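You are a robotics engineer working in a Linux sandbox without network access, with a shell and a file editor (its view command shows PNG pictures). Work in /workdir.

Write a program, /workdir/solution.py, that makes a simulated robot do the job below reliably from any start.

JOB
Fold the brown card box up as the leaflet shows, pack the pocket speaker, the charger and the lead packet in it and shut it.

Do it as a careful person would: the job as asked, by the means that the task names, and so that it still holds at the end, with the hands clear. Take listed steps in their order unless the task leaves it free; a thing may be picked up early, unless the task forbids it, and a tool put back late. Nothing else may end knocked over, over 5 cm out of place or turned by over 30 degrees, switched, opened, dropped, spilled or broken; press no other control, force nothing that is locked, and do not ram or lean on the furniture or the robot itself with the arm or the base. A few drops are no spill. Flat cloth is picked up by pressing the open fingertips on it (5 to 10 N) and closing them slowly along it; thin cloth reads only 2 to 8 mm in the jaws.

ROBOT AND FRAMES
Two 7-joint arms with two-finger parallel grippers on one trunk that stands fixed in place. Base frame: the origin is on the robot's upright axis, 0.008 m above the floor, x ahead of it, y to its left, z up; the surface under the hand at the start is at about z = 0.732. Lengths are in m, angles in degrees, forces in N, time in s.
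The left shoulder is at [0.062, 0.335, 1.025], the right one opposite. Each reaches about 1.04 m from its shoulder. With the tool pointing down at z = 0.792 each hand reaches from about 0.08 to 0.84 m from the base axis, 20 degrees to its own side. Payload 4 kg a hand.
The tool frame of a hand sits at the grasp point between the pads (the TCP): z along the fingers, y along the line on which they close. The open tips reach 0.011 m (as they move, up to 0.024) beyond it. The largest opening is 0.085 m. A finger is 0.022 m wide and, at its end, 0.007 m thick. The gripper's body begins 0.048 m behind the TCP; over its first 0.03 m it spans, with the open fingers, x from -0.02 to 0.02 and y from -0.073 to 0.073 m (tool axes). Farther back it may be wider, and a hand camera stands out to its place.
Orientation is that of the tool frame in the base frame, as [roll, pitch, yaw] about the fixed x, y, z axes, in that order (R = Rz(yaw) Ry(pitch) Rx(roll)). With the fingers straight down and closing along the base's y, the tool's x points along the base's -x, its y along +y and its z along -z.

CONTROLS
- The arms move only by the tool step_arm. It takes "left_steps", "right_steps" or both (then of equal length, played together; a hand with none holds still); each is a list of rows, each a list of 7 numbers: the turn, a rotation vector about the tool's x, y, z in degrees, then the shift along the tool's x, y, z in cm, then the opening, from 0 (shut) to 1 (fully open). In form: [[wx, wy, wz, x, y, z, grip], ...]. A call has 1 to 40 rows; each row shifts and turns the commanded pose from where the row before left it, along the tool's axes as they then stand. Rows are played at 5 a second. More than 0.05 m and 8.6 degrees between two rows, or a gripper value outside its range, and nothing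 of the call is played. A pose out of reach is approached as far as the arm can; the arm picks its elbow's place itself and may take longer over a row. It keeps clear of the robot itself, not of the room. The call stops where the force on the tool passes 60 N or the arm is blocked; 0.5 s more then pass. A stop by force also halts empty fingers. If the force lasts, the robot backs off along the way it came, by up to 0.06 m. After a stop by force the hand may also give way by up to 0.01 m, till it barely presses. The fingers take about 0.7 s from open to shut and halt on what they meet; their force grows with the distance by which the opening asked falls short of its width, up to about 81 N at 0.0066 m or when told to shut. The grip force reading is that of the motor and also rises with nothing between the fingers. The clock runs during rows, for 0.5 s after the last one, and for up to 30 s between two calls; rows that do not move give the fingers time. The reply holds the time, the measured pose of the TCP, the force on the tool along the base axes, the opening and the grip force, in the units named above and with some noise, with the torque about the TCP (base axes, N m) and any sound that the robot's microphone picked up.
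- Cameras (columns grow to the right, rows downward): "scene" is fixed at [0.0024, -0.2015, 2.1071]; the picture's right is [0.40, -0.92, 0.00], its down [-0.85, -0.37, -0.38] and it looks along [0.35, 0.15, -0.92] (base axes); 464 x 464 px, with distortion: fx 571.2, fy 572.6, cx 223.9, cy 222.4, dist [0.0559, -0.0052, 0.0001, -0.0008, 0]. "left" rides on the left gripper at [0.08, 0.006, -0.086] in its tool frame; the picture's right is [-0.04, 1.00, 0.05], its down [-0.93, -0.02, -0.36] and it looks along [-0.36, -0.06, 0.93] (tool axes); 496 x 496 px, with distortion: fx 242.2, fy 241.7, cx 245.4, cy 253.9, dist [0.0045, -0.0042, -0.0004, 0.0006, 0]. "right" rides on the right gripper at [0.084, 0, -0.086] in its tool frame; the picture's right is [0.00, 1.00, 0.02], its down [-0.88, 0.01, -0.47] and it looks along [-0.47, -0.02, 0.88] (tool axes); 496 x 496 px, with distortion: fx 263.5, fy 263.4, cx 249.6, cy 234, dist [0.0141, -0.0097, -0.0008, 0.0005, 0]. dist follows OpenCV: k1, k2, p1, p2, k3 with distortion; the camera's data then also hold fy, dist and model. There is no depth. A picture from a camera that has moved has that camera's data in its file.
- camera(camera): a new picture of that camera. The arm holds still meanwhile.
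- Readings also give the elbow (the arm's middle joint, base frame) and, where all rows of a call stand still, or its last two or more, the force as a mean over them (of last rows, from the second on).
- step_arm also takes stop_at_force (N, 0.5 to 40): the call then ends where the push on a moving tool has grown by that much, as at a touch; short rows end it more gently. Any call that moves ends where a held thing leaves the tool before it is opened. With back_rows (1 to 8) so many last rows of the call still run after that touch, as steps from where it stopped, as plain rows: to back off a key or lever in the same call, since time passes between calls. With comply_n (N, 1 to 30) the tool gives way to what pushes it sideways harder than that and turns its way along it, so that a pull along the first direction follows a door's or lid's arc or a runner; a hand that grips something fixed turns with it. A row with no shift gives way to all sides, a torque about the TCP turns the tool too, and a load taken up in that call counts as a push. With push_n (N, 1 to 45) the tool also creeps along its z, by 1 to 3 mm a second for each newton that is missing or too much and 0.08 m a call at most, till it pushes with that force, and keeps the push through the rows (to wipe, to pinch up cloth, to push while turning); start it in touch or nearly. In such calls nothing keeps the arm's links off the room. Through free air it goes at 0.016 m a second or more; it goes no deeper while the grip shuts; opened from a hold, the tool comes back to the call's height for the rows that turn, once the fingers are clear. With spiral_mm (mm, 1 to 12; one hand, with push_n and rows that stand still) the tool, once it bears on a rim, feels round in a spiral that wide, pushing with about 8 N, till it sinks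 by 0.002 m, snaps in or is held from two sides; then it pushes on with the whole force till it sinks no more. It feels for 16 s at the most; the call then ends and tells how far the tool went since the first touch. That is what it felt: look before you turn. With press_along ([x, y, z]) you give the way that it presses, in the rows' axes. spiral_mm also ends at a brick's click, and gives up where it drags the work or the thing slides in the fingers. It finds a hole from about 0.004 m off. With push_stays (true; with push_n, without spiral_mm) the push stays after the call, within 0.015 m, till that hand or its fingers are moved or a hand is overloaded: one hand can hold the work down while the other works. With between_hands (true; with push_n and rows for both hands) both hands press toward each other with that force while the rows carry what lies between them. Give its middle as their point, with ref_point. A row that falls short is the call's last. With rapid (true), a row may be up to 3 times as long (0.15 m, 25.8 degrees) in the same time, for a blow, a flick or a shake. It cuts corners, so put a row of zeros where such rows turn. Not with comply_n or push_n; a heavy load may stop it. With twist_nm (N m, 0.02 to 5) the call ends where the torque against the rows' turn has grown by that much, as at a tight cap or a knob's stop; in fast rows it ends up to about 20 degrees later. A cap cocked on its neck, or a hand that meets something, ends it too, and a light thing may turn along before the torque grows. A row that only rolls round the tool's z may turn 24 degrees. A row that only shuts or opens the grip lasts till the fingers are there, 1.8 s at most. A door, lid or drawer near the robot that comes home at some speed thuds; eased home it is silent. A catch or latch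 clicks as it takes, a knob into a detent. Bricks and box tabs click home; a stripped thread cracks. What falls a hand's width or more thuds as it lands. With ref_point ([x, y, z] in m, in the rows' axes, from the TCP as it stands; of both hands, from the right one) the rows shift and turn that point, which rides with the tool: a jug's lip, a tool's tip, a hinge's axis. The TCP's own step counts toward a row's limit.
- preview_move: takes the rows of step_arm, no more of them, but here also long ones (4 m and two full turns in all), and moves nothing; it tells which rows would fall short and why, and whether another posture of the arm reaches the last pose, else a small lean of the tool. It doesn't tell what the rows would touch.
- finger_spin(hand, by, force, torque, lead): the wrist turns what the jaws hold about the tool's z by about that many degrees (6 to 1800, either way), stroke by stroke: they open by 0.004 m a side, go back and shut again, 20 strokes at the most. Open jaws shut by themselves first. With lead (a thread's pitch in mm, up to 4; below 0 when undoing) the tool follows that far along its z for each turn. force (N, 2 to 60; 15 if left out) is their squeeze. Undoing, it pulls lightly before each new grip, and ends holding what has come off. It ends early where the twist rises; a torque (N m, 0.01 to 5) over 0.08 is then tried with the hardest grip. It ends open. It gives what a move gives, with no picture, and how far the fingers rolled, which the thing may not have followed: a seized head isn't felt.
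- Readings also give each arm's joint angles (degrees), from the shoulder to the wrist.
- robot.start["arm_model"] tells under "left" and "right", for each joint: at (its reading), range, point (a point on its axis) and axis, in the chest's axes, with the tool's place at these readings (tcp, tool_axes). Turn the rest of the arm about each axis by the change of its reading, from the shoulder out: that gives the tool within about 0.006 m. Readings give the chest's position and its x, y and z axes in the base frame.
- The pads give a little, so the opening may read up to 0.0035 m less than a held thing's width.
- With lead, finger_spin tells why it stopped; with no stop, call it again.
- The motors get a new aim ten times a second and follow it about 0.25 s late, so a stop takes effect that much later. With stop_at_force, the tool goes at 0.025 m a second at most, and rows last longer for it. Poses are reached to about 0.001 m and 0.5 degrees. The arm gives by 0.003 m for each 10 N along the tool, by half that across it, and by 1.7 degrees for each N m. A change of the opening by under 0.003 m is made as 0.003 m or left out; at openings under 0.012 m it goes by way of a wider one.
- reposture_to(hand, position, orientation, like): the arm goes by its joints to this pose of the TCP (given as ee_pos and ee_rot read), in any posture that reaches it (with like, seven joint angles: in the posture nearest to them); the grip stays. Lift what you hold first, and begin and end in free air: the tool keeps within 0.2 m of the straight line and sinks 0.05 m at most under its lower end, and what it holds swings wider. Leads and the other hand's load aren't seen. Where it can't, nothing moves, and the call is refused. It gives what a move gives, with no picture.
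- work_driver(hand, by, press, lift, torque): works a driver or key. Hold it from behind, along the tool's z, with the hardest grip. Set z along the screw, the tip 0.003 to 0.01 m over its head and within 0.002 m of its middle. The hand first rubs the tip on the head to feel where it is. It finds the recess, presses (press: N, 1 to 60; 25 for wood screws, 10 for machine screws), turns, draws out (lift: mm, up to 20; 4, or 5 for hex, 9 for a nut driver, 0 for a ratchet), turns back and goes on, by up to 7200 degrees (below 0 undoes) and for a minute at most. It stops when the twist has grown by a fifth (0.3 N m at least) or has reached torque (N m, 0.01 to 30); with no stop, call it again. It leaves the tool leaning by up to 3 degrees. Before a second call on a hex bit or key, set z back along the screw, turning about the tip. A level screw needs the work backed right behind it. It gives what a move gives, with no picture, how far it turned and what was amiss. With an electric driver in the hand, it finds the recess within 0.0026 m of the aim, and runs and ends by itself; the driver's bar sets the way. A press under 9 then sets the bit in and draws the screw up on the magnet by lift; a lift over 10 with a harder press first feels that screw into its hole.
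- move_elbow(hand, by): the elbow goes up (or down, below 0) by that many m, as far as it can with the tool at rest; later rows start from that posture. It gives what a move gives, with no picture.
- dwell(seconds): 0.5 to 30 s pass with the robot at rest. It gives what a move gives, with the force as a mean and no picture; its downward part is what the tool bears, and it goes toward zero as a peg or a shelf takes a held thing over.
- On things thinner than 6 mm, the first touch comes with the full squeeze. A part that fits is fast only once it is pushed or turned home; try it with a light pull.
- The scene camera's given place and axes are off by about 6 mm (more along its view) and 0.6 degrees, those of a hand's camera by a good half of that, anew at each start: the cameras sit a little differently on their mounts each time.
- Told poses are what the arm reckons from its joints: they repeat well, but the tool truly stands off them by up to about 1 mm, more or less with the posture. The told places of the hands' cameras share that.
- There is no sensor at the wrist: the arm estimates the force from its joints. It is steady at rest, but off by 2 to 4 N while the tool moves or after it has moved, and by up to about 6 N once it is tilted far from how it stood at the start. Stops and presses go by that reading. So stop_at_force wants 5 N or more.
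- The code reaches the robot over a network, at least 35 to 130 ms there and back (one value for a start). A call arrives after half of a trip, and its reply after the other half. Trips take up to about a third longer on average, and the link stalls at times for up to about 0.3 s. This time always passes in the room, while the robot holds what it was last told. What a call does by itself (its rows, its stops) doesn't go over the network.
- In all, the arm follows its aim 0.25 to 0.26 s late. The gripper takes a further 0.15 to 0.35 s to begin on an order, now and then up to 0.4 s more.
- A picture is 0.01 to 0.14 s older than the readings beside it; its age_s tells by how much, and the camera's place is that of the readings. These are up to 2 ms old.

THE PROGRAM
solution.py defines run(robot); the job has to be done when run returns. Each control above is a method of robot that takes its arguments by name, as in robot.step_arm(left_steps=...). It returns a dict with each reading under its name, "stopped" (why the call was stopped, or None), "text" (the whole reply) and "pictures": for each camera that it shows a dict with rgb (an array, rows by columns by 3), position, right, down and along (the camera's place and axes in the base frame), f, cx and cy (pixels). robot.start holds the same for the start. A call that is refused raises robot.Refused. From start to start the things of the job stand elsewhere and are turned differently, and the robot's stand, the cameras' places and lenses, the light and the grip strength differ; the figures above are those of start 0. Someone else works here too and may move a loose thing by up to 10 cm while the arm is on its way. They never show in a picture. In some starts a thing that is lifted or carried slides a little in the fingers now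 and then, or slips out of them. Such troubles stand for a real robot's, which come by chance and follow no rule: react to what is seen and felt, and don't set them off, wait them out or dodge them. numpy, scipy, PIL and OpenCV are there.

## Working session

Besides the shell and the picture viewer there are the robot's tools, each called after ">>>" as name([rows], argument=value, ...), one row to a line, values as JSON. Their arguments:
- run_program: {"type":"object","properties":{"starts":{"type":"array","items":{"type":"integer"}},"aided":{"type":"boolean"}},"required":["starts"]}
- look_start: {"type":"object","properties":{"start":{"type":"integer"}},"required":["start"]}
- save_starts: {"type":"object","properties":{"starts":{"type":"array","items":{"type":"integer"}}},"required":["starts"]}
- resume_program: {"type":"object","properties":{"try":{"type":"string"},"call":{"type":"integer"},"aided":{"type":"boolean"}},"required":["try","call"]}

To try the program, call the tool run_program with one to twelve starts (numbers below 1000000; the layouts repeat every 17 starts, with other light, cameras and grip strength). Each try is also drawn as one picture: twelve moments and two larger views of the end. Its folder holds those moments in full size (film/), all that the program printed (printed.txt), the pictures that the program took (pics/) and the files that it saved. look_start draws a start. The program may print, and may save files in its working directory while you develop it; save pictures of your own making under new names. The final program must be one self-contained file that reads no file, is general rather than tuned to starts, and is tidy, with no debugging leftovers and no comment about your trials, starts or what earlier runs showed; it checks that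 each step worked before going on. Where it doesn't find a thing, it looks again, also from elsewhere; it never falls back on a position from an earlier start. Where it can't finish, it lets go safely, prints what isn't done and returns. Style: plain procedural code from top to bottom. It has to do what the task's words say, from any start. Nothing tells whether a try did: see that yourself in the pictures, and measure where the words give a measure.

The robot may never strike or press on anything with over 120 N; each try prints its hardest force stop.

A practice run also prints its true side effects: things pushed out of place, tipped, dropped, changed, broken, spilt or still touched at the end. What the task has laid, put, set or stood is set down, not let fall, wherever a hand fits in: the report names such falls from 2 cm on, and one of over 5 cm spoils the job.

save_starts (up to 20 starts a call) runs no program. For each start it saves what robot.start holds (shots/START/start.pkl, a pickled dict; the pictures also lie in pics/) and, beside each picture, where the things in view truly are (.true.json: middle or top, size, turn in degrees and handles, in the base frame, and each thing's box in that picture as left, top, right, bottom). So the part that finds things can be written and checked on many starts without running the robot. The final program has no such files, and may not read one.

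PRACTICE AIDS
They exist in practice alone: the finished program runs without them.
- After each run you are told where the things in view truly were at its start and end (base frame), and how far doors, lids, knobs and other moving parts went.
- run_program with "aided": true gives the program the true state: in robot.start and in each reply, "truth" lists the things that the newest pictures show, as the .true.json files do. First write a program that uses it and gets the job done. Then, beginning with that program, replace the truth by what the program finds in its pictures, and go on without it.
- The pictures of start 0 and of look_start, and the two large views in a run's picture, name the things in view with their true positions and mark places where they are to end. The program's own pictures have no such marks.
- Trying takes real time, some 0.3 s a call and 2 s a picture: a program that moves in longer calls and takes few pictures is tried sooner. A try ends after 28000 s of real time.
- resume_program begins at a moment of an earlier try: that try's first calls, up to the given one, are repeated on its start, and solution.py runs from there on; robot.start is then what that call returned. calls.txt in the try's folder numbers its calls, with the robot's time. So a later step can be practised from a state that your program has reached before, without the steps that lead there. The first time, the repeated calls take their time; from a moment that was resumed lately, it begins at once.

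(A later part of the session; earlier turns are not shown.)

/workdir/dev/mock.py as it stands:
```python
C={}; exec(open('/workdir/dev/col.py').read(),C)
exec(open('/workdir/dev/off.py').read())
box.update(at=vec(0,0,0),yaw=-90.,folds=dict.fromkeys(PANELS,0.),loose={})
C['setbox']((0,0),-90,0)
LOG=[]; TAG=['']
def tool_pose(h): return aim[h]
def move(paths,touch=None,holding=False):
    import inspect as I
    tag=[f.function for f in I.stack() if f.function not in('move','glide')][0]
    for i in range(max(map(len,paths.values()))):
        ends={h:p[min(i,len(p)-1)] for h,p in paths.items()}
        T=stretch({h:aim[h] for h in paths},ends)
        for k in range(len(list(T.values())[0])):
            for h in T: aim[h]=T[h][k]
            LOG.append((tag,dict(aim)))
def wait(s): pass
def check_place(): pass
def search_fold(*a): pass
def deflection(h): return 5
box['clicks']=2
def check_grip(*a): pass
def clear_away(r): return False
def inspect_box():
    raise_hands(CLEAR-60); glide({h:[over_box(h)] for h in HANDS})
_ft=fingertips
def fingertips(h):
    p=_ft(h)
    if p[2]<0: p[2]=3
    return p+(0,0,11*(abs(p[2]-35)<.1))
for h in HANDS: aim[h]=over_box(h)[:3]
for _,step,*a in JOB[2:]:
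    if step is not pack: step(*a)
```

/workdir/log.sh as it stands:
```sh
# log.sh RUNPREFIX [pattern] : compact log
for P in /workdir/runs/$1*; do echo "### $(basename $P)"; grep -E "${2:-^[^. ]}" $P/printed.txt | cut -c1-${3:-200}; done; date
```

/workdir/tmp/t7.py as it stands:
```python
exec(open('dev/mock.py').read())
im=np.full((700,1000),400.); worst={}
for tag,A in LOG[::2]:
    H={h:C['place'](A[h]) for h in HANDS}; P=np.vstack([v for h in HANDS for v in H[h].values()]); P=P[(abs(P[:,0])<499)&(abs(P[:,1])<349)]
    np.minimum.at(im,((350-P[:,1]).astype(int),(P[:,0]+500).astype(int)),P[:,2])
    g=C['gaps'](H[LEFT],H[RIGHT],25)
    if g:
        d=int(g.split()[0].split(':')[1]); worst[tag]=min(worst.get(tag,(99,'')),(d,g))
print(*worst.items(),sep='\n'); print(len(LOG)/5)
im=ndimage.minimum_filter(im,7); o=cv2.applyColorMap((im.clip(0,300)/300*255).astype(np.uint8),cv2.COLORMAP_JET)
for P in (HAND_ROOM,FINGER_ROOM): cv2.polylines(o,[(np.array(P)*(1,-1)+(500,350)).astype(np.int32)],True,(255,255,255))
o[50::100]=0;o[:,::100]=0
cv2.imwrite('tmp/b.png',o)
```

```bash
cd /workdir && cat src/70_fold.py
```

```text
# ---------------------------------------------------------------- bringing the blank round

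def slide_blank(route):
    """Slide the flat blank along a route with the shut fingers of each hand in one of its notches."""
    def in_notch(hand, height, step=40):
        way = SIDE[hand] * facing
        point = (way * NOTCH[0], NOTCH[1])
        if room("edge", to_base((*point, 0))) < 15:
            height = max(height, 0.7)
        return spot((*point, height), pointing(90 + 90 * way), 0, step)

    def apart(hand):
        place, axes, width, step = in_notch(hand, 100)
        return vec(place[0], to_base((0, NOTCH[1], 0))[1] - 140 * SIDE[hand], place[2]), axes, width, step

    facing = -np.sign(sin((route[0][2] + route[-1][2]) / 2))
    glide({hand: [apart(hand), in_notch(hand, 60), in_notch(hand, 12, 20)] for hand in HANDS})
    check_place()
    move({hand: [in_notch(hand, -1.5, 4)] for hand in HANDS})
    for leg in np.array_split(route, len(route) // 12 + 1):
        if max(fingertips(hand)[2] for hand in HANDS) > CARD - 0.8:
            break
        paths = {hand: [] for hand in HANDS}
        for pose in leg:
            set_box(*pose)
            for hand in HANDS:
                paths[hand].append(in_notch(hand, -1.5, 8))
        move(paths)
    glide({hand: [in_notch(hand, 60, 20), apart(hand)] for hand in HANDS})


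def bring_blank():
    """Slide and turn the blank to where it is folded."""
    goal = plan_work_pose()
    for _ in range(12):
        inspect_box()
        if np.linalg.norm(box["at"][:2] - goal[:2]) < 15 and abs(wrap(box["yaw"] - goal[2])) < 6:
            return
        route = plan_route(goal)
        if clear_away(route):
            continue
        half_turns = np.floor(route[:, 2] / 180)
        if sin(route[0][2]) > sin(10):
            route = route[:np.argmax(half_turns != half_turns[0]) + 1]
        slide_blank(route)
    raise Trouble("the blank can't be brought round")


def prepare():
    """Measure the box and see that nothing lies where the fingers will come."""
    for _ in range(5):
        inspect_box()
        if not clear_away([box_pose()]):
            return
    raise Trouble("the things stay in the way")


# ---------------------------------------------------------------- sides and ears

def pin_base(hand, x):
    """Waypoints that press the base down with the shut fingertips."""
    axes = pointing(outward(hand), 25, outward(hand))
    return [spot((x, 0, 75), axes), spot((x, 0, 13.6), axes), spot((x, 0, -10), axes, step=5)]


def fold_side(hand):
    """Lift a side's edge, get under it and bend it well past upright, so that it stays up."""
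    def pad(x, z, step=40, lean=0, turn=0):
        axes = pointing(outward(hand) + SIDE[hand] * turn, lean, outward(hand))
        return spot((SIDE[hand] * (86.5 + x + 4.5 * sin(turn)), 0, z), axes, 0, step, (-11, 0, 0))

    def on_edge(angle, push, lift):
        give = vec(-push * cos(angle) - lift * sin(angle), lift * cos(angle) - push * sin(angle)) / (1.15, 2.6)
        return pad(45 * cos(angle) + 1.5 * sin(angle) + give[0], 1.5 + 45 * sin(angle) - 1.5 * cos(angle) + give[1],
                   1.3, turn=20)

    def on_face(angle, radius=35, gap=1.5, step=8):
        return pad(radius * cos(angle) + gap * sin(angle), 1.5 + radius * sin(angle) - gap * cos(angle), step,
                   np.clip((angle - 60) / 2, 0, 25))

    def lift_edge(push):
        move({hand: [pad(52, 8, 12, turn=20), pad(50.5, -1, 5, turn=20), on_edge(0, push, -2.5)]})
        x, _, z = fingertips(hand)
        slid_to = to_base((x - SIDE[hand] * 143.5, 0, 0)) if z < CARD - 1 else box["at"]
        move({hand: [on_edge(angle, push, 0) for angle in range(0, 41, 8)]})
        wait(1)
        lifted = deflection(hand) > 3
        box["at"] = slid_to
        move({hand: [on_edge(40, 0, 0), pad(52, 26, 8, turn=20)]})
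        return lifted

    prepare()
    glide({OTHER[hand]: pin_base(OTHER[hand], 0)[:2], hand: [pad(53.5, 75), pad(53.5, 8)]})
    check_place()
    move({OTHER[hand]: pin_base(OTHER[hand], 0)[2:]})
    if box["folds"][hand + " side"] < 10 and not any(lift_edge(push) for push in (15, 19, 23)):
        raise Trouble(f"the {hand} side's edge does not come up")
    expect({hand + " side": 75}, range(0, 91, 10))
    move({hand: [pad(49.5, 2, 12), on_face(3, 40, 0, 4), on_face(10, 35, 0, 4)]
          + [on_face(angle) for angle in (*range(20, 121, 10), 128, 134, 137)]})
    wait(7)
    glide({hand: [on_face(angle, 37, step=12) for angle in (120, 100, 80, 60)] + [pad(28.5, 75)]})
    check_folds([hand + " side"], 60)


def fold_ears(hand):
    """Sweep the two ears of a raised side inward, well past square."""
    def on_ear(end, angle, z=16, gap=0, step=14):
        along, behind = vec(-way * sin(angle), end * cos(angle)), vec(way * cos(angle), end * sin(angle))
        finger = max(abs(behind) @ (11, 5), abs(behind) @ (8, 12))
        crease = vec(way * (91.5 if angle < 20 else 86.5), end * 53.2)
        return spot((*crease + (36 - 2 * end) * along + (1.5 + finger + gap) * behind, z), axes, 0, step)

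    prepare()
    way, axes = SIDE[hand], pointing(outward(hand))
    gap = 45 * cos(box["folds"][hand + " side"] - 20) + 4
    glide({OTHER[hand]: pin_base(OTHER[hand], -way * 45)[:2], hand: [spot((way * 110, 0, 80), axes)]})
    check_place()
    move({OTHER[hand]: pin_base(OTHER[hand], -way * 45)[2:]})
    ears = {hand + " front ear": -1, hand + " back ear": 1}
    for ear, end in ears.items():
        glide({hand: [on_ear(end, 0, 75, gap, 40), on_ear(end, 0, 16, gap, 25)]})
        expect({ear: 90}, range(0, 120, 15))
        move({hand: [on_ear(end, angle) for angle in (*range(0, 91, 15), 100, 115, 130, 145, 158)]})
        wait(6)
        glide({hand: [on_ear(end, 143, step=9), on_ear(end, 128, 30), on_ear(end, 113, 45), on_ear(end, 103, 75, step=20)]})
    check_folds(ears, 60)
    expect(dict.fromkeys(ears, 90))


# ---------------------------------------------------------------- front wall

def raise_front_wall():
    """Lift the inner wall's edge with one finger, pinch it and carry it up till the front wall stands.

    The first stroke leaves the edge a little raised, so that the second meets it well above the fingertip.
    """
    def outer(y, z, step=5, lean=5):
        return spot((0, y, z), pointing(0, lean, -90), OPEN, step, (0, OPEN / 2, 0))

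    def middle(y, z, width, step=8):
        return spot((0, y, z), pointing(0), width, step)

    glide({RIGHT: [outer(-163, 120, 40), outer(-163, 10, 40)]})
    expect({"inner wall": 20}, range(-45, 136, 15))
    press = [outer(-160, -1), outer(-137, -1), outer(-137, -1)]
    rise = [outer(-129, 20), outer(-122, 28), outer(-114, 34)]
    move({RIGHT: press + [outer(-134, 10, 1.5)] + rise})
    wait(2)
    move({RIGHT: [outer(-135, 38), outer(-166, 38, 10), outer(-166, 8, 10)]})
    move({RIGHT: press + [outer(-134, 10)] + rise + [outer(-106, 36, lean=0)]})
    move({RIGHT: [middle(-101, 34, 24, 5), middle(-101, 27, 16, 3), middle(-101, 27, 1)]})
    check_grip(RIGHT, 1, "inner wall")
    expect({"front wall": 50}, range(0, 100, 15))
    move({RIGHT: [middle(-55 - 45.3 * cos(angle), 27 + 45.3 * sin(angle), 1)
                  for angle in (10, 20, 30, 45, 60, 75, 90, 94)]})
    wait(4)
    glide({RIGHT: [middle(-55, 72, 1), middle(-75, 72, 48, 4), middle(-85, 110, 48, 40)]})


def astride(y, z, width, lean=0, step=3, x=36, yaw=-90):
    """The right hand over the front wall, given by the tip of the finger that is inside the box."""
    return spot((x, y, z), pointing(90 + yaw, lean, yaw), width, step, (0, -width / 2, 0))


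def roll_inner_wall():
    """Roll the inner wall over the ears with one finger, while the other sets the right side upright.

    That finger then swings round the corner to the front.
    """
    def rolling(y, z, lean, outer_x, yaw, step=8):
        return astride(y, z, OPEN, lean, step, outer_x - OPEN * cos(lean) * cos(yaw), yaw)

    wide = 99 + 45 * cos(box["folds"]["right side"])
    glide({RIGHT: [rolling(-130, 150, 25, wide, 15, 40), rolling(-130, 62, 25, wide, 15, 25)]})
    expect({"wall top": 45})
    move({RIGHT: [rolling(-85, 66, 27, wide, 15), rolling(-55, 70, 29, wide, 15), rolling(-55, 70, 29, 85, 15),
                  rolling(-35, 68, 28, 85, 8), rolling(-15, 58, 20, 85, 0), rolling(-11, 45, 14, 85, 0)]})
    move({RIGHT: [astride(-24 + 11 * cos(yaw), 41, OPEN, 14, 8, x, yaw)
                  for x, yaw in ((22, -10), (28, -35), (32, -60), (36, -90))]})


def fold_inner_wall_down():
    """Close the fingers astride the front wall, so that one backs it and the other folds the inner wall against it."""
    move({RIGHT: [astride(-25, 40, 36, 14, 1.6)] * 2})
    move({RIGHT: [astride(-29, 25, 31, 8)] + [astride(-32, 5, 27)] * 3})
    move({RIGHT: [astride(-41, 8, 17), astride(-50, 10, 6)]})
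    check_grip(RIGHT, 3, "front wall")


def lock_tabs():
    """Press the front wall's top down and ease the right fingers till both tabs have clicked into the base."""
    def on_top(z, step=30):
        return spot((-70, -52, z), pointing(180, 20, 180), 0, step, (11, 0, 0))

    glide({LEFT: [spot((-100, -30, 90), pointing(150, 20, 180)), on_top(70), on_top(56)]})
    for depth, width in ((10, 10), (13, 9), (16, 10.5), (19, 9.5)):
        move({LEFT: [on_top(48 - depth, 3)] * 4, RIGHT: [astride(-50, 10, 6)]})
        move({RIGHT: [astride(-53 + width / 2, 10, width)] * 6})
        if box["clicks"] >= 2:
            break
    else:
        raise Trouble("the inner wall's tabs have not clicked")
    move({LEFT: [on_top(32, 3)] * 15, RIGHT: [astride(-46, 10, 14)]})


def fold_front_wall():
    """Fold the front wall up and its inner wall down over the ears, with the left hand holding the left side."""
    def on_side(x, z, width, step=40):
        return spot((x, 12, z), pointing(90, 15, 90), width, step)

    prepare()
    glide({LEFT: [on_side(-92, 110, 36), on_side(-92, 20, 36, 20)], RIGHT: [spot((60, -110, 150), pointing(0), OPEN)]})
    check_place()
    move({LEFT: [on_side(-86.5, 20, 12, 2), on_side(-86.5, 20, 0)]})
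    check_grip(LEFT, 1, "left side")
    if box["folds"]["front wall"] < 25:
        raise_front_wall()
    if box["folds"]["wall top"] + box["folds"]["inner wall"] < 90:
        roll_inner_wall()
    else:
        glide({RIGHT: [astride(-24, 120, OPEN, 14, 40), astride(-24, 52, OPEN, 14, 20)]})
    fold_inner_wall_down()
    glide({LEFT: [on_side(-86.5, 20, 30)] * 4 + [on_side(-86.5, 75, 30, 20)]})
    lock_tabs()
    glide({LEFT: [shifted(tool_pose(LEFT), (0, 0, 12), 6)] * 3 + [shifted(tool_pose(LEFT), (-30, 0, 70))],
           RIGHT: [astride(-38, 10, 30, step=20)] * 3 + [astride(-38, 110, 30, step=25)]})
    walls = dict.fromkeys(("front wall", "left side", "right side"), 90)
    expect({"wall top": 80, "inner wall": 100, **{panel: 90 for panel in PANELS if "ear" in panel}})
    expect(walls, range(30, 100, 15))
    check_folds(walls, 80)
    expect(walls)


# ---------------------------------------------------------------- back wall, wings and flap

def against(point, normal, axes, gap=0, step=10):
    """A waypoint at which the shut fingertips touch a panel at a point of its middle plane, from along its normal."""
    corners = np.array([(i * x, j * y, z) for x, y, z in ((11, 4.5, 0), (11, 7, -3), (8, 13, -7))
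                        for i in (1, -1) for j in (1, -1)]) @ axes.T
    depths = -corners @ normal
    contact = np.average(corners, axis=0, weights=np.exp((depths - depths.max()) / 2))
    return spot(point - contact + normal * (contact @ normal + depths.max() + CARD / 2 + gap), axes, 0, step)


def bending(crease, flat, radius, angle, axes, gap=0, step=10):
    """A waypoint behind a panel that is bent by an angle from the way it pointed flat toward the box's front."""
    flat, front = vec(*flat), vec(0, -1, 0)
    return against(vec(*crease) + radius * (flat * cos(angle) + front * sin(angle)),
                   flat * sin(angle) - front * cos(angle), axes, gap, step)


def on_tray(tilt, point, axes, width=0, step=15):
    """A waypoint that rides on the tray while it is lifted and tipped forward."""
    return spot(vec(0, -58, 1.4 * tilt) + rot("x", tilt) @ (point + vec(0, 58, 0)), rot("x", tilt) @ axes, width, step)


def on_lid(back_wall, x, distance):
    """A point on the back wall and lid, lying in one plane, at a distance from the base."""
    return vec(x, 56.5 + distance * cos(back_wall), CARD / 2 + distance * sin(back_wall))


def lid_from_above(hand, x, width=0, z=128, step=30):
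    return spot((x, 56.5, z), pointing(outward(hand), 22, outward(hand)), width, step)


def take_lid(hand, x):
    """Pinch the upright lid from above."""
    aside = spot((SIDE[hand] * 140, 30, 215), pointing(outward(hand) + 35 * SIDE[hand], 22, outward(hand)), 40)
    glide({hand: [aside, lid_from_above(hand, x, 40, 215), lid_from_above(hand, x, 40)]})
    move({hand: [lid_from_above(hand, x)]})
    check_grip(hand, 1, "lid")


def on_front_wall(hand, z, width, y=-55):
    return spot((SIDE[hand] * 45, y, z), pointing(outward(hand), 15, outward(hand)), width)


def take_front_wall(hand):
    aside = spot((SIDE[hand] * 120, -50, 130), pointing(outward(hand) + 20 * SIDE[hand], 25, outward(hand)), 36)
    glide({hand: [aside, on_front_wall(hand, 90, 40, -59), on_front_wall(hand, 18, 40, -59)]})
    move({hand: [on_front_wall(hand, 18, 0, -59), on_front_wall(hand, 18, 0)]})
    check_grip(hand, 3, "front wall")


def leave_front_wall(hand):
    glide({hand: [on_front_wall(hand, 18, 36)] * 3 + [on_front_wall(hand, 100, 36)]})


def raise_back_wall():
    """Tip the tray so that the left hand can take the lid, fold the back wall up and hand the lid to the right hand."""
    def on_wall(tilt, width=0, z=14):
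        return on_tray(tilt, vec(28, -53.2, z), pointing(0), width)

    def from_left(tilt, back_wall, x=-58, width=0, step=15):
        return on_tray(tilt, on_lid(back_wall, x, 88), rot("x", back_wall) @ pointing(90, 90, 180), width, step)

    start = box["folds"]["back wall"]
    tilt = np.clip((50 - start) / 2, 0, 20)
    glide({RIGHT: [on_wall(0, 36, 90), on_wall(0, 36)],
           LEFT: [spot((-170, 30, 170), pointing(90, 30, 180), 40), from_left(tilt, start, -150, 40, 40)]})
    check_place()
    move({RIGHT: [on_wall(0)]})
    check_grip(RIGHT, 3, "front wall")
    move({RIGHT: [on_wall(angle) for angle in np.linspace(0, tilt, 6)]}, holding=True)
    move({LEFT: [from_left(tilt, start, width=40), from_left(tilt, start)]})
    check_grip(LEFT, 1, "lid")
    expect({"back wall": 88}, range(0, 80, 8))
    shares = np.linspace(0, 1, 13)
    move({RIGHT: [on_wall(tilt * (1 - share ** 2)) for share in shares],
          LEFT: [from_left(tilt * (1 - share ** 2), start + (90 - start) * share) for share in shares]}, holding=True)
    wait(3)
    glide({RIGHT: [on_wall(0, 34)] * 3 + [on_wall(0, 34, 84)]})
    take_lid(RIGHT, -8)
    glide({LEFT: [from_left(0, 90, width=30)] * 3 + [from_left(0, 90, -150, 30, 30)]})


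def catch_lid():
    """Draw a lid that already stands off the table upright, and pinch it with the right hand."""
    def behind_flap(angle, gap=0, rise=0, step=12):
        return spot(on_lid(angle, 0, 184) + (0, 2 + gap, rise - 28), pointing(0), 50, step, (0, -25, 0))

    start = box["folds"]["back wall"]
    glide({RIGHT: [spot((80, 80, 220), pointing(0), 50), behind_flap(start, 20, 70, 40), behind_flap(start, 20, 3, 20)]})
    take_front_wall(LEFT)
    expect({"back wall": 88}, range(0, 80, 8))
    move({RIGHT: [behind_flap(angle) for angle in np.linspace(start, 90, 9)]
          + [lid_from_above(RIGHT, -8, 14, step=4), lid_from_above(RIGHT, -8)]})
    check_grip(RIGHT, 1, "lid")
    leave_front_wall(LEFT)


def fold_wing(hand):
    """Sweep a wing of the upright lid forward and nearly flat onto the lid."""
    def on_wing(angle, gap=0, step=10):
        return bending((way * 81.9, 56.5, 112), (way, 0, 0), 27, angle, axes, gap, step)

    way = SIDE[hand]
    axes = rot("x", 12) @ pointing(90, 35, 0) if hand == RIGHT else rot("z", 12) @ pointing(90, 65, 180)
    glide({hand: [spot((way * 165, 50, 112), axes), spot((way * 165, 95, 112), axes), on_wing(0, 14, 25)]})
    expect({hand + " wing": 90}, range(0, 120, 15))
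    move({hand: [on_wing(angle) for angle in range(0, 166, 15)]})
    wait(6)
    glide({hand: [on_wing(140, 3), on_wing(110, 5), on_wing(80, 10), spot((way * 150, 20, 130), axes)]})
    search_fold(look(), hand + " wing", range(0, 120, 15))
    print("wing", box["folds"][hand + " wing"])


def pass_lid():
    """Go hand over hand along the lid's top, till the left hand holds it near the right wing."""
    take_lid(LEFT, -52)
    for hand, start, end in ((RIGHT, -8, 54), (LEFT, -52, 10)):
        move({hand: [lid_from_above(hand, start, 14)] * 3 + [lid_from_above(hand, end, 14, step=15)] * 2
              + [lid_from_above(hand, end)]})
        check_grip(hand, 1, "lid")
    glide({RIGHT: [lid_from_above(RIGHT, 54, 30)] * 3 + [lid_from_above(RIGHT, 160, 30, 150)]})


def fold_flap():
    """Pinch the flap and lay the lid back under it, with the right hand holding the front wall."""
    def on_flap(back_wall, lean, depth=10, width=0, step=12):
        return spot(on_lid(back_wall, -25, 148.2), pointing(180, lean, -90), width, step, (0, 0, depth))

    take_front_wall(RIGHT)
    move({LEFT: [lid_from_above(LEFT, 10, 7)] * 3 + [on_flap(90, 0, width=7)] * 2 + [on_flap(90, 0)]})
    check_grip(LEFT, 1, "flap")
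    expect({"back wall": 28}, range(0, 80, 8))
    expect({"flap": 68}, range(0, 120, 10))
    move({LEFT: [on_flap(90 - 80 * share, 38 * share) for share in np.linspace(0, 1, 12)]}, holding=True)
    wait(5)
    move({LEFT: [on_flap(10 + 55 * share, 38 + 2 * share) for share in np.linspace(0, 1, 8)]}, holding=True)
    wait(3)
    glide({LEFT: [on_flap(55, 35), on_flap(55, 35, width=30), on_flap(55, 35, 70, 30, 25)]})
    leave_front_wall(RIGHT)


def fold_lid():
    """Fold the back wall up, then the lid's two wings and its flap."""
    prepare()
    if box["folds"]["flap"] < 50:
        if box["folds"]["left wing"] < 20:
            raise_back_wall()
        else:
            catch_lid()
        fold_wing(LEFT)
        pass_lid()
        fold_wing(RIGHT)
        fold_flap()
    check_folds(["left wing", "right wing", "flap"], 50)
    expect({"left wing": 90, "right wing": 90, "flap": 68})


# ---------------------------------------------------------------- shutting

def over_lid(back_wall, lid, radius=85, gap=0, rise=0, step=12):
    """The open right hand over the lid's end, with its rear finger on the outside of the lid."""
    hinge, tilt = on_lid(back_wall, -25, 45.1) + (0, gap, rise), back_wall + lid - 90
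    along = rot("x", tilt) @ vec(0, 2, radius) if tilt > 0 else rot("x", tilt) @ vec(0, 0, 103) + (0, 2, -16)
    return spot(hinge + along, pointing(0, np.clip(0.3 * tilt, 0, 18), -90), 70, step, (0, -35, 0))


def over_crease(lid, flap, radius, step=4):
    """The right fingers astride the flap's crease, one tip on the lid and the other on the flap at a radius."""
    crease = vec(-25, 57.5 - 103.1 * sin(lid), 46.6 + 103.1 * cos(lid))
    lean = np.degrees(np.arcsin((1.5 + radius * sin(flap) - 1.5 * cos(flap)) / 38)) + lid - 90
    return spot(crease + rot("x", lid + flap) @ vec(0, 1.5, radius), pointing(0, lean, -90), 38, step, (0, 19, 0))


def behind_box(y, z, step=30):
    return spot((-25, y + 11, z), pointing(90, 40, 180), 0, step)


def swing_lid():
    """Draw the lid up and most of the way over, with the left hand pressing on a front corner."""
    def on_corner(z, step=40):
        return spot((-87, -47, z), pointing(180, 25, 180), 0, step)

    start, lid = box["folds"]["back wall"], box["folds"]["lid"]
    glide({LEFT: [on_corner(130), on_corner(58)],
           RIGHT: [spot((80, 80, 210), pointing(0), 70), over_lid(start, lid, 85, 20, 70, 40),
                   over_lid(start, lid, 85, 20, 3, 20)]})
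    check_place()
    move({LEFT: [on_corner(35, 4)]})
    if fingertips(LEFT)[2] < 43:
        raise Trouble("the left hand has missed the corner")
    expect({"back wall": 90, "lid": 65}, range(0, 91, 10))
    move({RIGHT: [over_lid(angle, lid, gap=-5 * (angle + lid < 55)) for angle in np.linspace(start, 90, 9)]
          + [over_lid(90, angle) for angle in np.linspace(lid, 65, 8)[1:]]})
    move({RIGHT: [over_crease(65, 70, 26, 2)] * 2})
    check_place()


def tuck_flap():
    """Bend the flap in behind the front wall, with the left hand as a stop behind the box."""
    glide({LEFT: [shifted(tool_pose(LEFT), (-12, -5, 18), 8), spot((-150, 0, 80), pointing(135, 35, 180)),
                  shifted(behind_box(85, 40), (-90, 0, 0)), behind_box(72, 32)]})
    move({LEFT: [behind_box(56, 32, 4)]})
    move({RIGHT: [over_crease(65, 90, 26), over_crease(65, 114, 26), over_crease(65, 114, 26)]})
    move({RIGHT: [over_crease(69, 114, 24), over_crease(73, 110, 20), over_crease(75, 95, 15)]})
    move({RIGHT: [spot((-25, -15, 67), pointing(0, 6, -90), 70, 2, (0, -35, 0))]})


def shut_box():
    """Swing the lid over, tuck its flap in and press it down."""
    inspect_box()
    if box["folds"]["back wall"] + box["folds"]["lid"] < 160:
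        swing_lid()
        tuck_flap()
    else:
        glide({LEFT: [behind_box(75, 130), behind_box(75, 32)], RIGHT: [over_lid(90, 70, rise=20, step=30)]})
    move({RIGHT: [over_lid(90, angle, 76, step=3) for angle in (80, 85, 89, 92)]})
    wait(8)
    glide({RIGHT: [over_lid(90, 90, 76, rise=20, step=3)], LEFT: [behind_box(75, 36, 4)]})
    expect({"flap": 85, "left wing": 90, "right wing": 90})
    expect({"back wall": 88, "lid": 92}, range(0, 91, 10))
    wait(3)
    check_folds(["back wall", "lid"], 80)
```

```bash
cd /workdir && sed -i 's/^def wait(s): pass/def wait(s): pass\ndef look(*a): return []/' dev/mock.py && python3 tmp/t7.py; cat src/10_head.py src/20_move.py
```

```text
wing 90
wing 90
('raise_front_wall', (16, 'link+/link-:16'))
('roll_inner_wall', (24, 'link+/link-:24'))
('pass_lid', (24, 'pad+/pad-:24 pad-/pad+:24'))
('swing_lid', (13, 'block/block:13'))
('tuck_flap', (16, 'block/block:16'))
214.6
"""Fold the card box, pack the speaker, the charger and the lead packet, and shut it.

Lengths are in mm and angles in degrees. The box frame has its origin on the table under the
middle of the box's base, x toward its right side, y toward its lid and z up.
"""
import contextlib
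import re

import cv2
import numpy as np
from scipy import ndimage
from scipy.optimize import least_squares
from scipy.spatial.transform import Rotation


class Trouble(Exception):
    """A step has not worked."""


LEFT, RIGHT = "left", "right"
HANDS = (LEFT, RIGHT)
SIDE = {LEFT: -1, RIGHT: 1}
OTHER = {LEFT: RIGHT, RIGHT: LEFT}
SHOULDER = {LEFT: np.array([62.0, 335, 1025]), RIGHT: np.array([62.0, -335, 1025])}
WRIST_NEAREST, WRIST_REACH = 260.0, 720.0   # from the shoulder
WRIST_HEIGHT = 333.0  # over the fingertips
OPEN = 85.0
CARD = 3.0
MOVED = 0.12    # the share of bare table in the box's place that shows it to have been moved
CLEAR = 190.0   # the height at which the fingertips pass over the box
SPEAKER, CHARGER, PACKET = THINGS = ("pocket speaker", "charger", "lead packet")
THING_HEIGHT = 20.0
GRIP_HEIGHT, CARRY_HEIGHT = 7.0, 64.0   # of the fingertips, on a lying thing and over the box's walls
SQUEEZE = {SPEAKER: 16, CHARGER: 16, PACKET: 5}   # the least grip force in N; the packet is a light carton
SLOTS = {SPEAKER: (-43, 6, 150), CHARGER: (53, 3, 180), PACKET: (10, 6, 180)}   # x, y and the camera's azimuth


def mirrored(outline):
    return [(-x, y) for x, y in reversed(outline)]


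def symmetric(half):
    return half + mirrored(half)


# Each panel of the flat blank: the panel it hangs on, the way it points, its crease's distance
# from the middle and its anticlockwise outline.
PANELS = {
    "base": (None, (0, 1), 0, symmetric([(86.5, -56.5), (86.5, 56.5)])),
    "front wall": ("base", (0, -1), 56.5, symmetric([(88.2, -101.9), (88.2, -56.5)])),
    "wall top": ("front wall", (0, -1), 101.9, symmetric([(83.4, -108.5), (83.4, -101.9)])),
    "inner wall": ("wall top", (0, -1), 108.5, symmetric(
        [(29.5, -151), (33, -154), (63, -154), (66.5, -151), (81, -151), (83.8, -108.5)])),
    "back wall": ("base", (0, 1), 56.5, symmetric([(86, 56.5), (86, 101.6)])),
    "lid": ("back wall", (0, 1), 101.6, symmetric([(81.9, 101.6), (81.9, 204.7)])),
    "flap": ("lid", (0, 1), 204.7, symmetric([(76.3, 204.7), (64.8, 240.3)])),
}
for flank, turned in ((RIGHT, list), (LEFT, mirrored)):
    PANELS[flank + " side"] = ("base", (SIDE[flank], 0), 86.5, turned(
        [(86.5, -53.2), (131.4, -53.2), (131.4, 53.2), (86.5, 53.2)]))
    PANELS[flank + " front ear"] = (flank + " side", (0, -1), 53.2, turned(
        [(90, -53.2), (90, -111), (119.7, -111), (129.5, -91.5), (129.5, -53.2)]))
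    PANELS[flank + " back ear"] = (flank + " side", (0, 1), 53.2, turned(
        [(90, 53.2), (129.5, 53.2), (129.5, 85), (119.7, 104.8), (90, 104.8)]))
    PANELS[flank + " wing"] = ("lid", (SIDE[flank], 0), 81.9, turned(
        [(81.9, 107.5), (93, 111.3), (103.3, 121.5), (118.3, 147), (118.3, 183), (81.9, 196.8)]))

BLANK_MIDDLE = (0, 44, 0)
NOTCH = (115, 113.5)    # where a fingertip fits between a back ear and a wing
# Outlines in the box frame: the flat blank, what the fingers need of the table, and what the hands need over it.
BLANK = symmetric([(0, -154), (81, -154), (105, -125), (131, -95), (131, -30), (131, 30), (131, 90), (125, 140),
                   (118, 185), (92, 213), (65, 241), (0, 241)])
FINGER_ROOM = symmetric([(20, -180), (85, -155), (142, -105), (165, -15), (165, 15), (142, 100), (120, 185), (65, 241)])
HAND_ROOM = [(240, -110), (270, -30), (300, 30), (300, 90), (270, 130), (230, 170), (170, 180), (120, 200), (70, 245),
             (0, 265), (-70, 265), (-140, 255), (-280, 230), (-350, 215)]
MAP_MIDDLE, MAP_REACH, MAP_STEP = np.array([500, 0]), 700, 5

link = {}       # the robot
reading = {}    # its newest readings
aim = {}        # each hand's commanded TCP, tool axes and opening
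eyes = {}       # each hand camera's white balance and mounting error
box = {}        # the box's place and yaw, its crease angles, and the angles that its loose creases may have
table = {}      # maps of the room that the table leaves
things = {}     # the things that lie on the table, as last seen


# ---------------------------------------------------------------- geometry

def vec(*values):
    return np.array(values, float)


def sin(angle):
    return np.sin(np.radians(angle))


def cos(angle):
    return np.cos(np.radians(angle))


def wrap(angle, middle=0, period=360):
    return (angle - middle + period / 2) % period - period / 2 + middle


def rot(axis, angle):
    return Rotation.from_euler(axis, angle, degrees=True).as_matrix()


def to_base(points):
    return np.asarray(points, float) @ rot("z", box["yaw"]).T + box["at"]


def to_box(points):
    return (np.asarray(points, float) - box["at"]) @ rot("z", box["yaw"])


def box_pose():
    return vec(*box["at"][:2], box["yaw"])


def set_box(x, y, yaw):
    box["at"] = vec(x, y, box["at"][2])
    box["yaw"] = float(yaw)


def panel_poses(folds):
    """Each panel's turn and shift from the flat blank to the given crease angles."""
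    poses = {}
    for name, (parent, way, distance, _) in PANELS.items():
        turn = Rotation.from_rotvec(vec(way[1], -way[0], 0) * np.radians(folds[name])).as_matrix()
        crease = vec(way[0] * distance, way[1] * distance, CARD / 2)
        axes, shift = poses.get(parent, (np.eye(3), np.zeros(3)))
        poses[name] = axes @ turn, axes @ (crease - turn @ crease) + shift
    return poses


def folded(panels, points):
    """Where points of the flat blank, each on the panel of a given number, now are in the base frame."""
    axes, shifts = map(np.array, zip(*panel_poses(box["folds"]).values()))
    return to_base(np.einsum("nij,nj->ni", axes[panels], points) + shifts[panels])


def panel_shapes(folds):
    """Each panel's corners and normal in the box frame."""
    poses = panel_poses(folds)
    return {name: (np.array([(x, y, CARD / 2) for x, y in panel[3]]) @ poses[name][0].T + poses[name][1],
                   poses[name][0][:, 2]) for name, panel in PANELS.items()}


# ---------------------------------------------------------------- moving the hands

def ask(control, **arguments):
    """Call one of the robot's controls, keep its readings and count the clicks that it heard."""
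    try:
        reply = getattr(link["robot"], control)(**arguments)
    except link["robot"].Refused as refusal:
        raise Trouble(f"{control} was refused: {refusal}") from refusal
    reading.update(reply)
    box["clicks"] += " ".join(re.findall(r"heard: .*", reply["text"])).count("click")
    return reply


def wait(seconds):
    ask("dwell", seconds=seconds)


def opening(hand):
    return float(np.clip(reading[hand + "_grip_width"] * 1000, 0, OPEN))


def tool_pose(hand):
    """The measured TCP, tool axes and opening."""
    return np.array(reading[hand + "_ee_pos"]) * 1000, rot("xyz", reading[hand + "_ee_rot"]), opening(hand)


def tip_length(width):
    """How far the fingertips stand beyond the TCP at an opening."""
    return np.sqrt(57.5 ** 2 - (width / 2 - 5.7) ** 2) - 33.4


def fingertips(hand):
    """The measured middle of the fingertips in the box frame."""
    place, axes, width = tool_pose(hand)
    return to_box(place + axes[:, 2] * tip_length(width))


def deflection(hand):
    """How far what a hand presses on holds it off its commanded place."""
    return np.linalg.norm(aim[hand][0] - tool_pose(hand)[0])


def pointing(camera, lean=0, toward=0):
    """Tool axes with the fingers down, the camera at one azimuth and the wrist leaning toward another."""
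    return rot("z", toward) @ rot("y", lean) @ rot("z", camera - toward) @ np.diag([1.0, -1, -1])


def azimuth(hand, axes):
    """Where the camera stands, counted within the range that the hand's wrist can roll through."""
    return wrap(np.degrees(np.arctan2(axes[1, 0] + axes[0, 1], axes[0, 0] - axes[1, 1])), 25 * SIDE[hand])


def waypoint(point, axes, width=0, step=40, offset=(0, 0, 0)):
    """A waypoint that brings the fingertips' middle, or a point of the tool offset from it, to a point."""
    return point - axes @ (vec(*offset) + (0, 0, tip_length(width))), axes, width, step


def spot(point, axes, width=0, step=40, offset=(0, 0, 0)):
    """A waypoint given in the box frame."""
    return waypoint(to_base(point), rot("z", box["yaw"]) @ axes, width, step, offset)


def above(place, height, axes, width=0, step=40):
    """A waypoint at a height over a place on the table, given in the base frame."""
    return waypoint(vec(*place[:2], box["at"][2] + height), axes, width, step)


def shifted(pose, shift, step=40):
    """A waypoint that lies off a pose by a shift along the box's axes."""
    return pose[0] + rot("z", box["yaw"]) @ vec(*shift), pose[1], pose[2], step


def within_reach(hand, pose):
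    """A waypoint, leaned about its fingertips to or from the shoulder as far as the wrist needs to get there."""
    place, axes, width, step = pose
    tips = place + axes[:, 2] * tip_length(width)
    pivot = np.cross(SHOULDER[hand] - tips, axes[:, 2])
    degree = Rotation.from_rotvec(pivot / np.linalg.norm(pivot), degrees=True).as_matrix()
    for _ in range(40):
        distance = np.linalg.norm(tips - axes[:, 2] * WRIST_HEIGHT - SHOULDER[hand])
        if WRIST_NEAREST <= distance <= WRIST_REACH:
            break
        axes = (degree if distance > WRIST_REACH else degree.T) @ axes
    return waypoint(tips, axes, width, step)


def turn_between(first, second):
    return Rotation.from_matrix(first[1].T @ second[1]).as_rotvec(degrees=True)


def stretch(starts, ends):
    """For each hand, the poses row by row from a pose to a waypoint, the same number for both hands."""
    rolls, turns, count = {}, {}, 1
    for hand, start in starts.items():
        end = ends[hand]
        roll = azimuth(hand, end[1]) - azimuth(hand, start[1])
        rolls[hand] = roll if abs(roll) > 120 else 0
        turns[hand] = turn_between((None, rot("z", rolls[hand]) @ start[1]), end)
        count = max(count, np.linalg.norm(end[0] - start[0]) / end[3] - 1e-6,
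                    (np.linalg.norm(turns[hand]) + abs(rolls[hand])) / 8.4)
    shares = np.linspace(0, 1, int(np.ceil(count)) + 1)[1:]
    return {hand: [(start[0] + (ends[hand][0] - start[0]) * share,
                    rot("z", rolls[hand] * share) @ start[1]
                    @ Rotation.from_rotvec(turns[hand] * share, degrees=True).as_matrix(),
                    start[2] + (ends[hand][2] - start[2]) * share) for share in shares]
            for hand, start in starts.items()}


def rows_along(poses):
    return [[*map(float, turn_between(first, second)), *map(float, first[1].T @ (second[0] - first[0]) / 10),
             float(np.clip(second[2] / OPEN, 0, 1))] for first, second in zip(poses, poses[1:])]


def anchor(hands, share=1.0):
    """Draw the record of the commanded poses toward the measured ones."""
    for hand in hands:
        place, axes, width = aim[hand]
        turn = Rotation.from_rotvec(share * turn_between(aim[hand], tool_pose(hand)), degrees=True)
        aim[hand] = place + share * (tool_pose(hand)[0] - place), axes @ turn.as_matrix(), width


def move(paths, touch=None, holding=False):
    """Take the hands through their waypoints together. Tells whether a touch of the given force ended it."""
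    trails = {hand: [aim[hand]] for hand in paths}
    for index in range(max(map(len, paths.values()))):
        ends = {hand: within_reach(hand, path[min(index, len(path) - 1)]) for hand, path in paths.items()}
        for hand, poses in stretch({hand: trail[-1] for hand, trail in trails.items()}, ends).items():
            trails[hand] += poses
    options = {"stop_at_force": touch} if touch else {}
    done, count = 0, min(map(len, trails.values())) - 1
    while done < count:
        rows = {hand + "_steps": rows_along([aim[hand]] + trail[done + 1:done + 41]) for hand, trail in trails.items()}
        reply = ask("step_arm", **rows, **options)
        stop = re.search(r"stopped in row (\d+)", reply["text"])
        done = min(done + (int(stop.group(1)) if stop else 40), count)
        aim.update({hand: trail[done] for hand, trail in trails.items()})
        short = re.findall(r"short by ([\d.]+) m and ([\d.]+) degrees", reply["text"])
        if not reply["stopped"] and not short:
            continue
        anchor(HANDS if reply["stopped"] else [hand for hand in HANDS if hand + " hand out of reach" in reply["text"]])
        if any(float(metres) > 0.006 or float(degrees) > 4 for metres, degrees in short):
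            raise Trouble("a pose is out of reach")
        if "as much as was asked" in reply["text"]:
            return True
        if "left the tool" in reply["text"] and not holding:
            done -= 1
        elif reply["stopped"]:
            raise Trouble(f"the arm stopped: {reply['stopped']}")
    return False


def glide(paths, holding=False):
    """A move that ends in free air."""
    move(paths, holding=holding)
    anchor(paths, 0.4)


def check_grip(hand, layers, what):
    """Make sure that the shut fingers hold so many layers of card."""
    wait(0.7)
    if not layers * CARD - 2 < opening(hand) < layers * CARD + 3:
        raise Trouble(f"the {hand} hand does not hold the {what}")


def outward(hand):
    """The azimuth of a hand's own side of the box."""
    return 90 - 90 * SIDE[hand]


def raise_hands(height):
    """Take the fingertips straight up to at least a height over the table."""
    paths = {hand: [shifted(aim[hand], (0, 0, height - fingertips(hand)[2]), 30)]
             for hand in HANDS if fingertips(hand)[2] < height - 5}
    if paths:
        move(paths)


def let_go():
    """Ease off, open whatever grips, and draw both hands back along their fingers and then up."""
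    paths = {}
    for hand in HANDS:
        place, axes, width = tool_pose(hand)
        width = min(width + 20, OPEN) if width > 1.5 else 0
        paths[hand] = [(place, axes, aim[hand][2], 5)] + [(place, axes, width, 5)] * 4
        paths[hand].append((place - axes[:, 2] * 60, axes, width, 12))
    move(paths)
    raise_hands(CLEAR)
```

>>> resume_program(try="052_start46", call=189, aided=true)

```text
start 46: the program ran to its end; ended at 462 s after 52 calls; force stops 0; side effects: none; picture: runs/054_start46/film.png
truly, at the start (base frame, m): brown card box middle [0.401, 0.016, 0.75], turned -92.0 degrees; pocket speaker middle [0.557, 0.189, 0.759], turned 122.0 degrees; brown card box inside top [0.403, 0.016, 0.751], turned -92.0 degrees; charger middle [0.687, 0.013, 0.759], turned 120.0 degrees; lead packet middle [0.315, -0.213, 0.758], turned -29.0 degrees; brown card box left back ear middle [0.483, 0.123, 0.75], turned to 0.0 degrees (shut 90.0, open 0.0); brown card box left side middle [0.405, 0.126, 0.75], turned to 0.0 degrees (shut 90.0, open 0.0); brown card box left lid wing middle [0.56, 0.109, 0.75], turned to 0.0 degrees (shut 90.0, open 0.0); brown card box left front ear middle [0.323, 0.128, 0.75], turned to -0.0 degrees (shut 90.0, open 0.0); brown card box right back ear middle [0.476, -0.095, 0.75], turned to 0.0 degrees (shut 90.0, open 0.0); brown card box right lid wing middle [0.553, -0.087, 0.75], turned to 0.0 degrees (shut 90.0, open 0.0); brown card box back wall middle [0.48, 0.014, 0.75], turned to -0.0 degrees (shut 90.0, open 0.0); brown card box right side middle [0.397, -0.093, 0.75], turned to 0.0 degrees (shut 90.0, open 0.0); brown card box lid middle [0.554, 0.011, 0.75], turned to -0.0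 degrees (shut 90.0, open 0.0); leaflet middle [0.61, -0.479, 0.881], turned -104.0 degrees; brown card box lid flap middle [0.624, 0.009, 0.75], turned to 0.0 degrees (shut 90.0, open 0.0)
truly, at the end (base frame, m): brown card box middle [0.366, 0.063, 0.75], turned -96.0 degrees; pocket speaker middle [0.571, 0.279, 0.759], turned 122.0 degrees; brown card box inside top [0.367, 0.063, 0.751], turned -96.0 degrees; charger middle [0.721, 0.233, 0.759], turned 119.0 degrees; lead packet middle [0.315, -0.213, 0.758], turned -29.0 degrees; brown card box lid flap middle [0.541, 0.046, 0.865], turned to 1.4 degrees (shut 90.0, open 0.0); brown card box left lid wing middle [0.49, 0.133, 0.83], turned to 92.5 degrees (shut 90.0, open 0.0); brown card box lid middle [0.492, 0.051, 0.817], turned to 0.7 degrees (shut 90.0, open 0.0); brown card box right lid wing middle [0.484, -0.047, 0.818], turned to 0.0 degrees (shut 90.0, open 0.0); brown card box left back ear middle [0.425, 0.119, 0.773], turned to 88.8 degrees (shut 90.0, open 0.0); brown card box back wall middle [0.438, 0.056, 0.766], turned to 43.2 degrees (shut 90.0, open 0.0); brown card box right back ear middle [0.413, -0.003, 0.773], turned to 88.2 degrees (shut 90.0, open 0.0); brown card box left side middle [0.374, 0.15, 0.773], turned to 88.9 degrees (shut 90.0, open 0.0); brown card box wall top middle [0.312, 0.069, 0.796], turned to 80.8 degrees (shut 90.0, open 0.0); brown card box right side middle [0.357, -0.023, 0.773], turned to 88.9 degrees (shut 90.0, open 0.0); brown card box left front ear middle [0.318, 0.127, 0.773], turned to 89.6 degrees (shut 90.0, open 0.0)
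truly, parts that move: brown card box left back ear turns from 90 (shut) to 0 (open) degrees: 0 at the start, 0 to 89.3 on the way, 88.8 at the end; brown card box left side turns from 90 (shut) to 0 (open) degrees: 0 at the start, 0 to 88.9 on the way, 88.9 at the end; brown card box left lid wing turns from 90 (shut) to 0 (open) degrees: 0 at the start, -0.6 to 157.9 on the way, 92.5 at the end; brown card box left front ear turns from 90 (shut) to 0 (open) degrees: -0 at the start, -0 to 89.6 on the way, 89.6 at the end; brown card box right back ear turns from 90 (shut) to 0 (open) degrees: 0 at the start, 0 to 89 on the way, 88.2 at the end; brown card box right lid wing turns from 90 (shut) to 0 (open) degrees: 0 at the start, 0 to 0 on the way, 0 at the end; brown card box back wall turns from 90 (shut) to 0 (open) degrees: -0 at the start, -0.4 to 86.6 on the way, 43.2 at the end; brown card box right side turns from 90 (shut) to 0 (open) degrees: 0 at the start, 0 to 88.9 on the way, 88.9 at the end
```

```bash
cd /workdir && ./log.sh 054 '^(>>|[a-z]|St|CH|Tr|END)' 170; cat lg.sh; cat src/90_run.py; cat dev/wrap.py
```

```text
### 054_start46
wing 90.0
test; trying again
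the box is not to be seen; trying again
Stopped, as the box is not to be seen. Not done: folding the back wall, the wings and the flap
END 241 t=462 FW89 WT81 IW98 BW43 LID1 FLA1 RS89 RFE90 RBE88 LS89 LFE90 LBE89 LW92 err[-8.1 -110.1 -0.1 -8.3] t0
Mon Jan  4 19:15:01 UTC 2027
# lg.sh RUN FROMREGEX TOREGEX [width]: compact move log
sed -n "/$2/,/$3/p" /workdir/runs/$1*/printed.txt | sed "/$3/q" | grep -vE "THG|look_at_box|raise_hands|BARE" | sed -E 's/ (RFE|RBE|LFE|LBE)(8[5-9]|9[0-5])//g; s/ FW(89|90) WT(7[6-9]|8.|90) IW(9.|89|10[0-3]) / /; s/ (RS|LS)(89|90)( |$)/ /g; s/ (RS|LS)(89|90)( |$)/ /g; s/^\. //; s/ t0$//; s/-0( |\])/0\1/g; s/_[a-z_]*:/:/' | cut -c1-${4:-190}
# ---------------------------------------------------------------- the job

JOB = [
    ("finding the box", survey),
    ("bringing the box round", bring_blank),
    ("folding the right side", fold_side, RIGHT),
    ("folding the left side", fold_side, LEFT),
    ("folding the right ears", fold_ears, RIGHT),
    ("folding the left ears", fold_ears, LEFT),
    ("folding and locking the front wall", fold_front_wall),
    ("folding the back wall, the wings and the flap", fold_lid),
    *[(f"packing the {name}", pack, name) for name in THINGS],
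    ("shutting the box", shut_box),
]


def begin(robot):
    for state in (reading, table, things):
        state.clear()
    link["robot"] = robot
    reading.update(robot.start)
    box.update(at=vec(0, 0, 740), yaw=0.0, folds=dict.fromkeys(PANELS, 0.0), loose={}, clicks=0)
    for hand in HANDS:
        aim[hand] = tool_pose(hand)
        eyes[hand] = {"gain": None, "error": np.zeros(6)}


def run(robot):
    begin(robot)
    for index, (_, step, *arguments) in enumerate(JOB):
        try:
            persist(step, *arguments)
        except Trouble as trouble:
            print(f"Stopped, as {trouble}. Not done:", ", ".join(task[0] for task in JOB[index:]))
            with contextlib.suppress(Trouble):
                let_go()
            return
    print("The box is folded, packed and shut.")


# ================= development wrapper
import pickle, copy, base64, sys, time, traceback
np.set_printoptions(suppress=True, linewidth=200, precision=1)
DEV = {"calls": 0, "truth": {}, "pics": [], "states": []}
_ask, _locate, _move, _find, _fit, _persist = ask, locate_box, move, find_things, fit_box, persist
def _short(n): return ''.join(w[0] for w in n.upper().split()) if ' ' in n else n.upper()[:3]
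def _state(): return copy.deepcopy(dict(aim=aim, eyes=eyes, box=box, things=things))
def _caller():
    f = sys._getframe(2)
    while f.f_code.co_name in ('glide', 'look', 'look_from', '<listcomp>', 'carry', 'wait'): f = f.f_back
    return f"{f.f_code.co_name}:{f.f_lineno}"
def ask(control, **kw):
    DEV["calls"] += 1
    r = _ask(control, **kw)
    for t in r.get("truth") or []: DEV["truth"][t["name"].replace("brown card box ", "").replace("lid wing", "wing").replace("lid flap", "flap")] = t
    extra = [l for l in r['text'].split('\n') if not l.startswith(('clock', 'left_', 'right_', 'chest', 'left joints', 'right joints', 'taken', 'head')) and 'as much as was asked' not in l]
    if extra: print('>>', DEV["calls"], extra)
    if control == "camera":
        p = dict(r["pictures"][kw["camera"]]); p.pop("rgb")
        DEV["pics"].append(dict(p, hand=kw["camera"], tool=tool_pose(kw["camera"]) if kw["camera"] in HANDS else None, call=DEV["calls"], tag=_caller(), step=DEV.get("step"), state=_state(), truth=dict(DEV["truth"])))
    return r
def _f(v): return ' '.join(f'{x:.0f}' for x in v)
def _tb():
    b = DEV["truth"].get("brown card box")
    return f"err[{' '.join(f'{x:.1f}' for x in to_box(np.array(b['centre']) * 1000) - (0, 0, 1.5))} {wrap(b['yaw'] - box['yaw']):.1f}] t{b['tilt']}" if b else ''
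def _tf(): return ' '.join(f"{_short(n)}{DEV['truth'][n]['now']:.0f}" for n in PANELS if n in DEV['truth'] and abs(DEV['truth'][n].get('now', 0)) > 0.5)
def move(paths, **kw):
    tag = _caller()
    try: return _move(paths, **kw)
    finally:
        s = f". {DEV['calls']} {reading['clock']:.0f} {tag}"
        for h in paths:
            R = rot('z', -box['yaw'])
            s += f" {h[0].upper()}[{_f(fingertips(h))}] e[{_f(R @ (aim[h][0] - tool_pose(h)[0]))}] F[{_f(R @ np.array(reading[h + '_force']))}] w{opening(h):.1f}/{reading[h + '_grasp_force']:.0f}"
        print(s, '|', _tf(), _tb())
def fit_box(*a, **k):
    DEV["share"] = _fit(*a, **k); DEV.setdefault("shares", []).append(round(float(DEV["share"]), 2)); return DEV["share"]
def locate_box(views):
    DEV["shares"] = []; t = time.process_time(); ok = _locate(views); T = DEV["truth"]
    print(f"LOC {DEV['calls']} {DEV['shares']} {_f(box_pose())} {_tb()}", ' '.join(f"{_short(n)}{box['folds'][n]:.0f}" + (f"/{T[n]['now']:.0f}" if n in T else '') for n in PANELS if n in box['loose'] or n in T and abs(T[n]['now'] - box['folds'][n]) > 11), f"{time.process_time() - t:.1f}s")
    if "brown card box" in T and T["brown card box"]['centre'][2] < 0.5: raise RuntimeError('box on floor')
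    if CHEAT and "brown card box" in T:
        b = T["brown card box"]
        if not ok or np.linalg.norm(to_box(np.array(b['centre']) * 1000)[:2]) > 4: set_box(b['centre'][0] * 1000, b['centre'][1] * 1000, b['yaw']); print('CHEAT pose')
        for n in box["loose"]:
            if n not in T: continue
            now = T[n]['now'] + (T['wall top']['now'] - box['folds']['wall top'] if n == 'inner wall' and 'wall top' in T else 0)
            if abs(now - box['folds'][n]) > 14: box['folds'][n] = now; print('CHEAT', n)
        return True
    return ok
_bare = bare_share
def bare_share(h):
    r = _bare(h); print(f"BARE {DEV['step']} {r:.2f}"); return r
def find_things(*a):
    F = _find(*a); s = f"THG {DEV['calls']}"
    for n, x in F.items():
        T = DEV["truth"].get(n); s += f" | {n[:3]} {_f(x['at'])} {x['width']:.0f}x{x['length']:.0f}"
        if T: s += ' e %.1f %.1f l%.1f a%.0f' % (*(x['at'] - np.array(T['centre'][:2]) * 1000), x['length'] - T['size'][1] * 1000, 0 if x['heading'] is None else wrap(x['heading'] - T['yaw'] - 90, 0, 180))
    print(s); return F
def persist(step, *a):
    DEV["step"] = [j[1:] for j in ALL].index((step, *a))
    print(f"== step {DEV['step']} {step.__name__} {a} call {DEV['calls']} t={reading['clock']:.0f}")
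    DEV["states"].append(dict(_state(), step=DEV["step"], call=DEV["calls"]))
    return _persist(step, *a)
_begin, _run, ALL = begin, run, list(JOB)
def begin(robot):
    _begin(robot)
    if RESUME:
        import zlib
        S = min(pickle.loads(zlib.decompress(base64.b64decode(RESUME))), key=lambda S: sum(np.linalg.norm(S["aim"][h][0] - aim[h][0]) for h in HANDS)); DEV["calls"] = S["call"]
        for k in ("aim", "eyes", "box", "things", "table"): globals()[k].update(S[k])
        for k in table: table[k] = table[k].astype(float)
def run(robot):
    JOB[:] = ALL[FIRST:LAST]
    try: _run(robot)
    except Exception: print(traceback.format_exc())
    finally:
        DEV["states"].append(dict(_state(), step=DEV.get("step", 0) + 1, call=DEV["calls"]))
        pickle.dump(dict(DEV, table=table), open("dev.pkl", "wb"))
        print("END", DEV['calls'], f"t={reading['clock']:.0f}", _tf(), _tb()); print(' ' * 3000)
```

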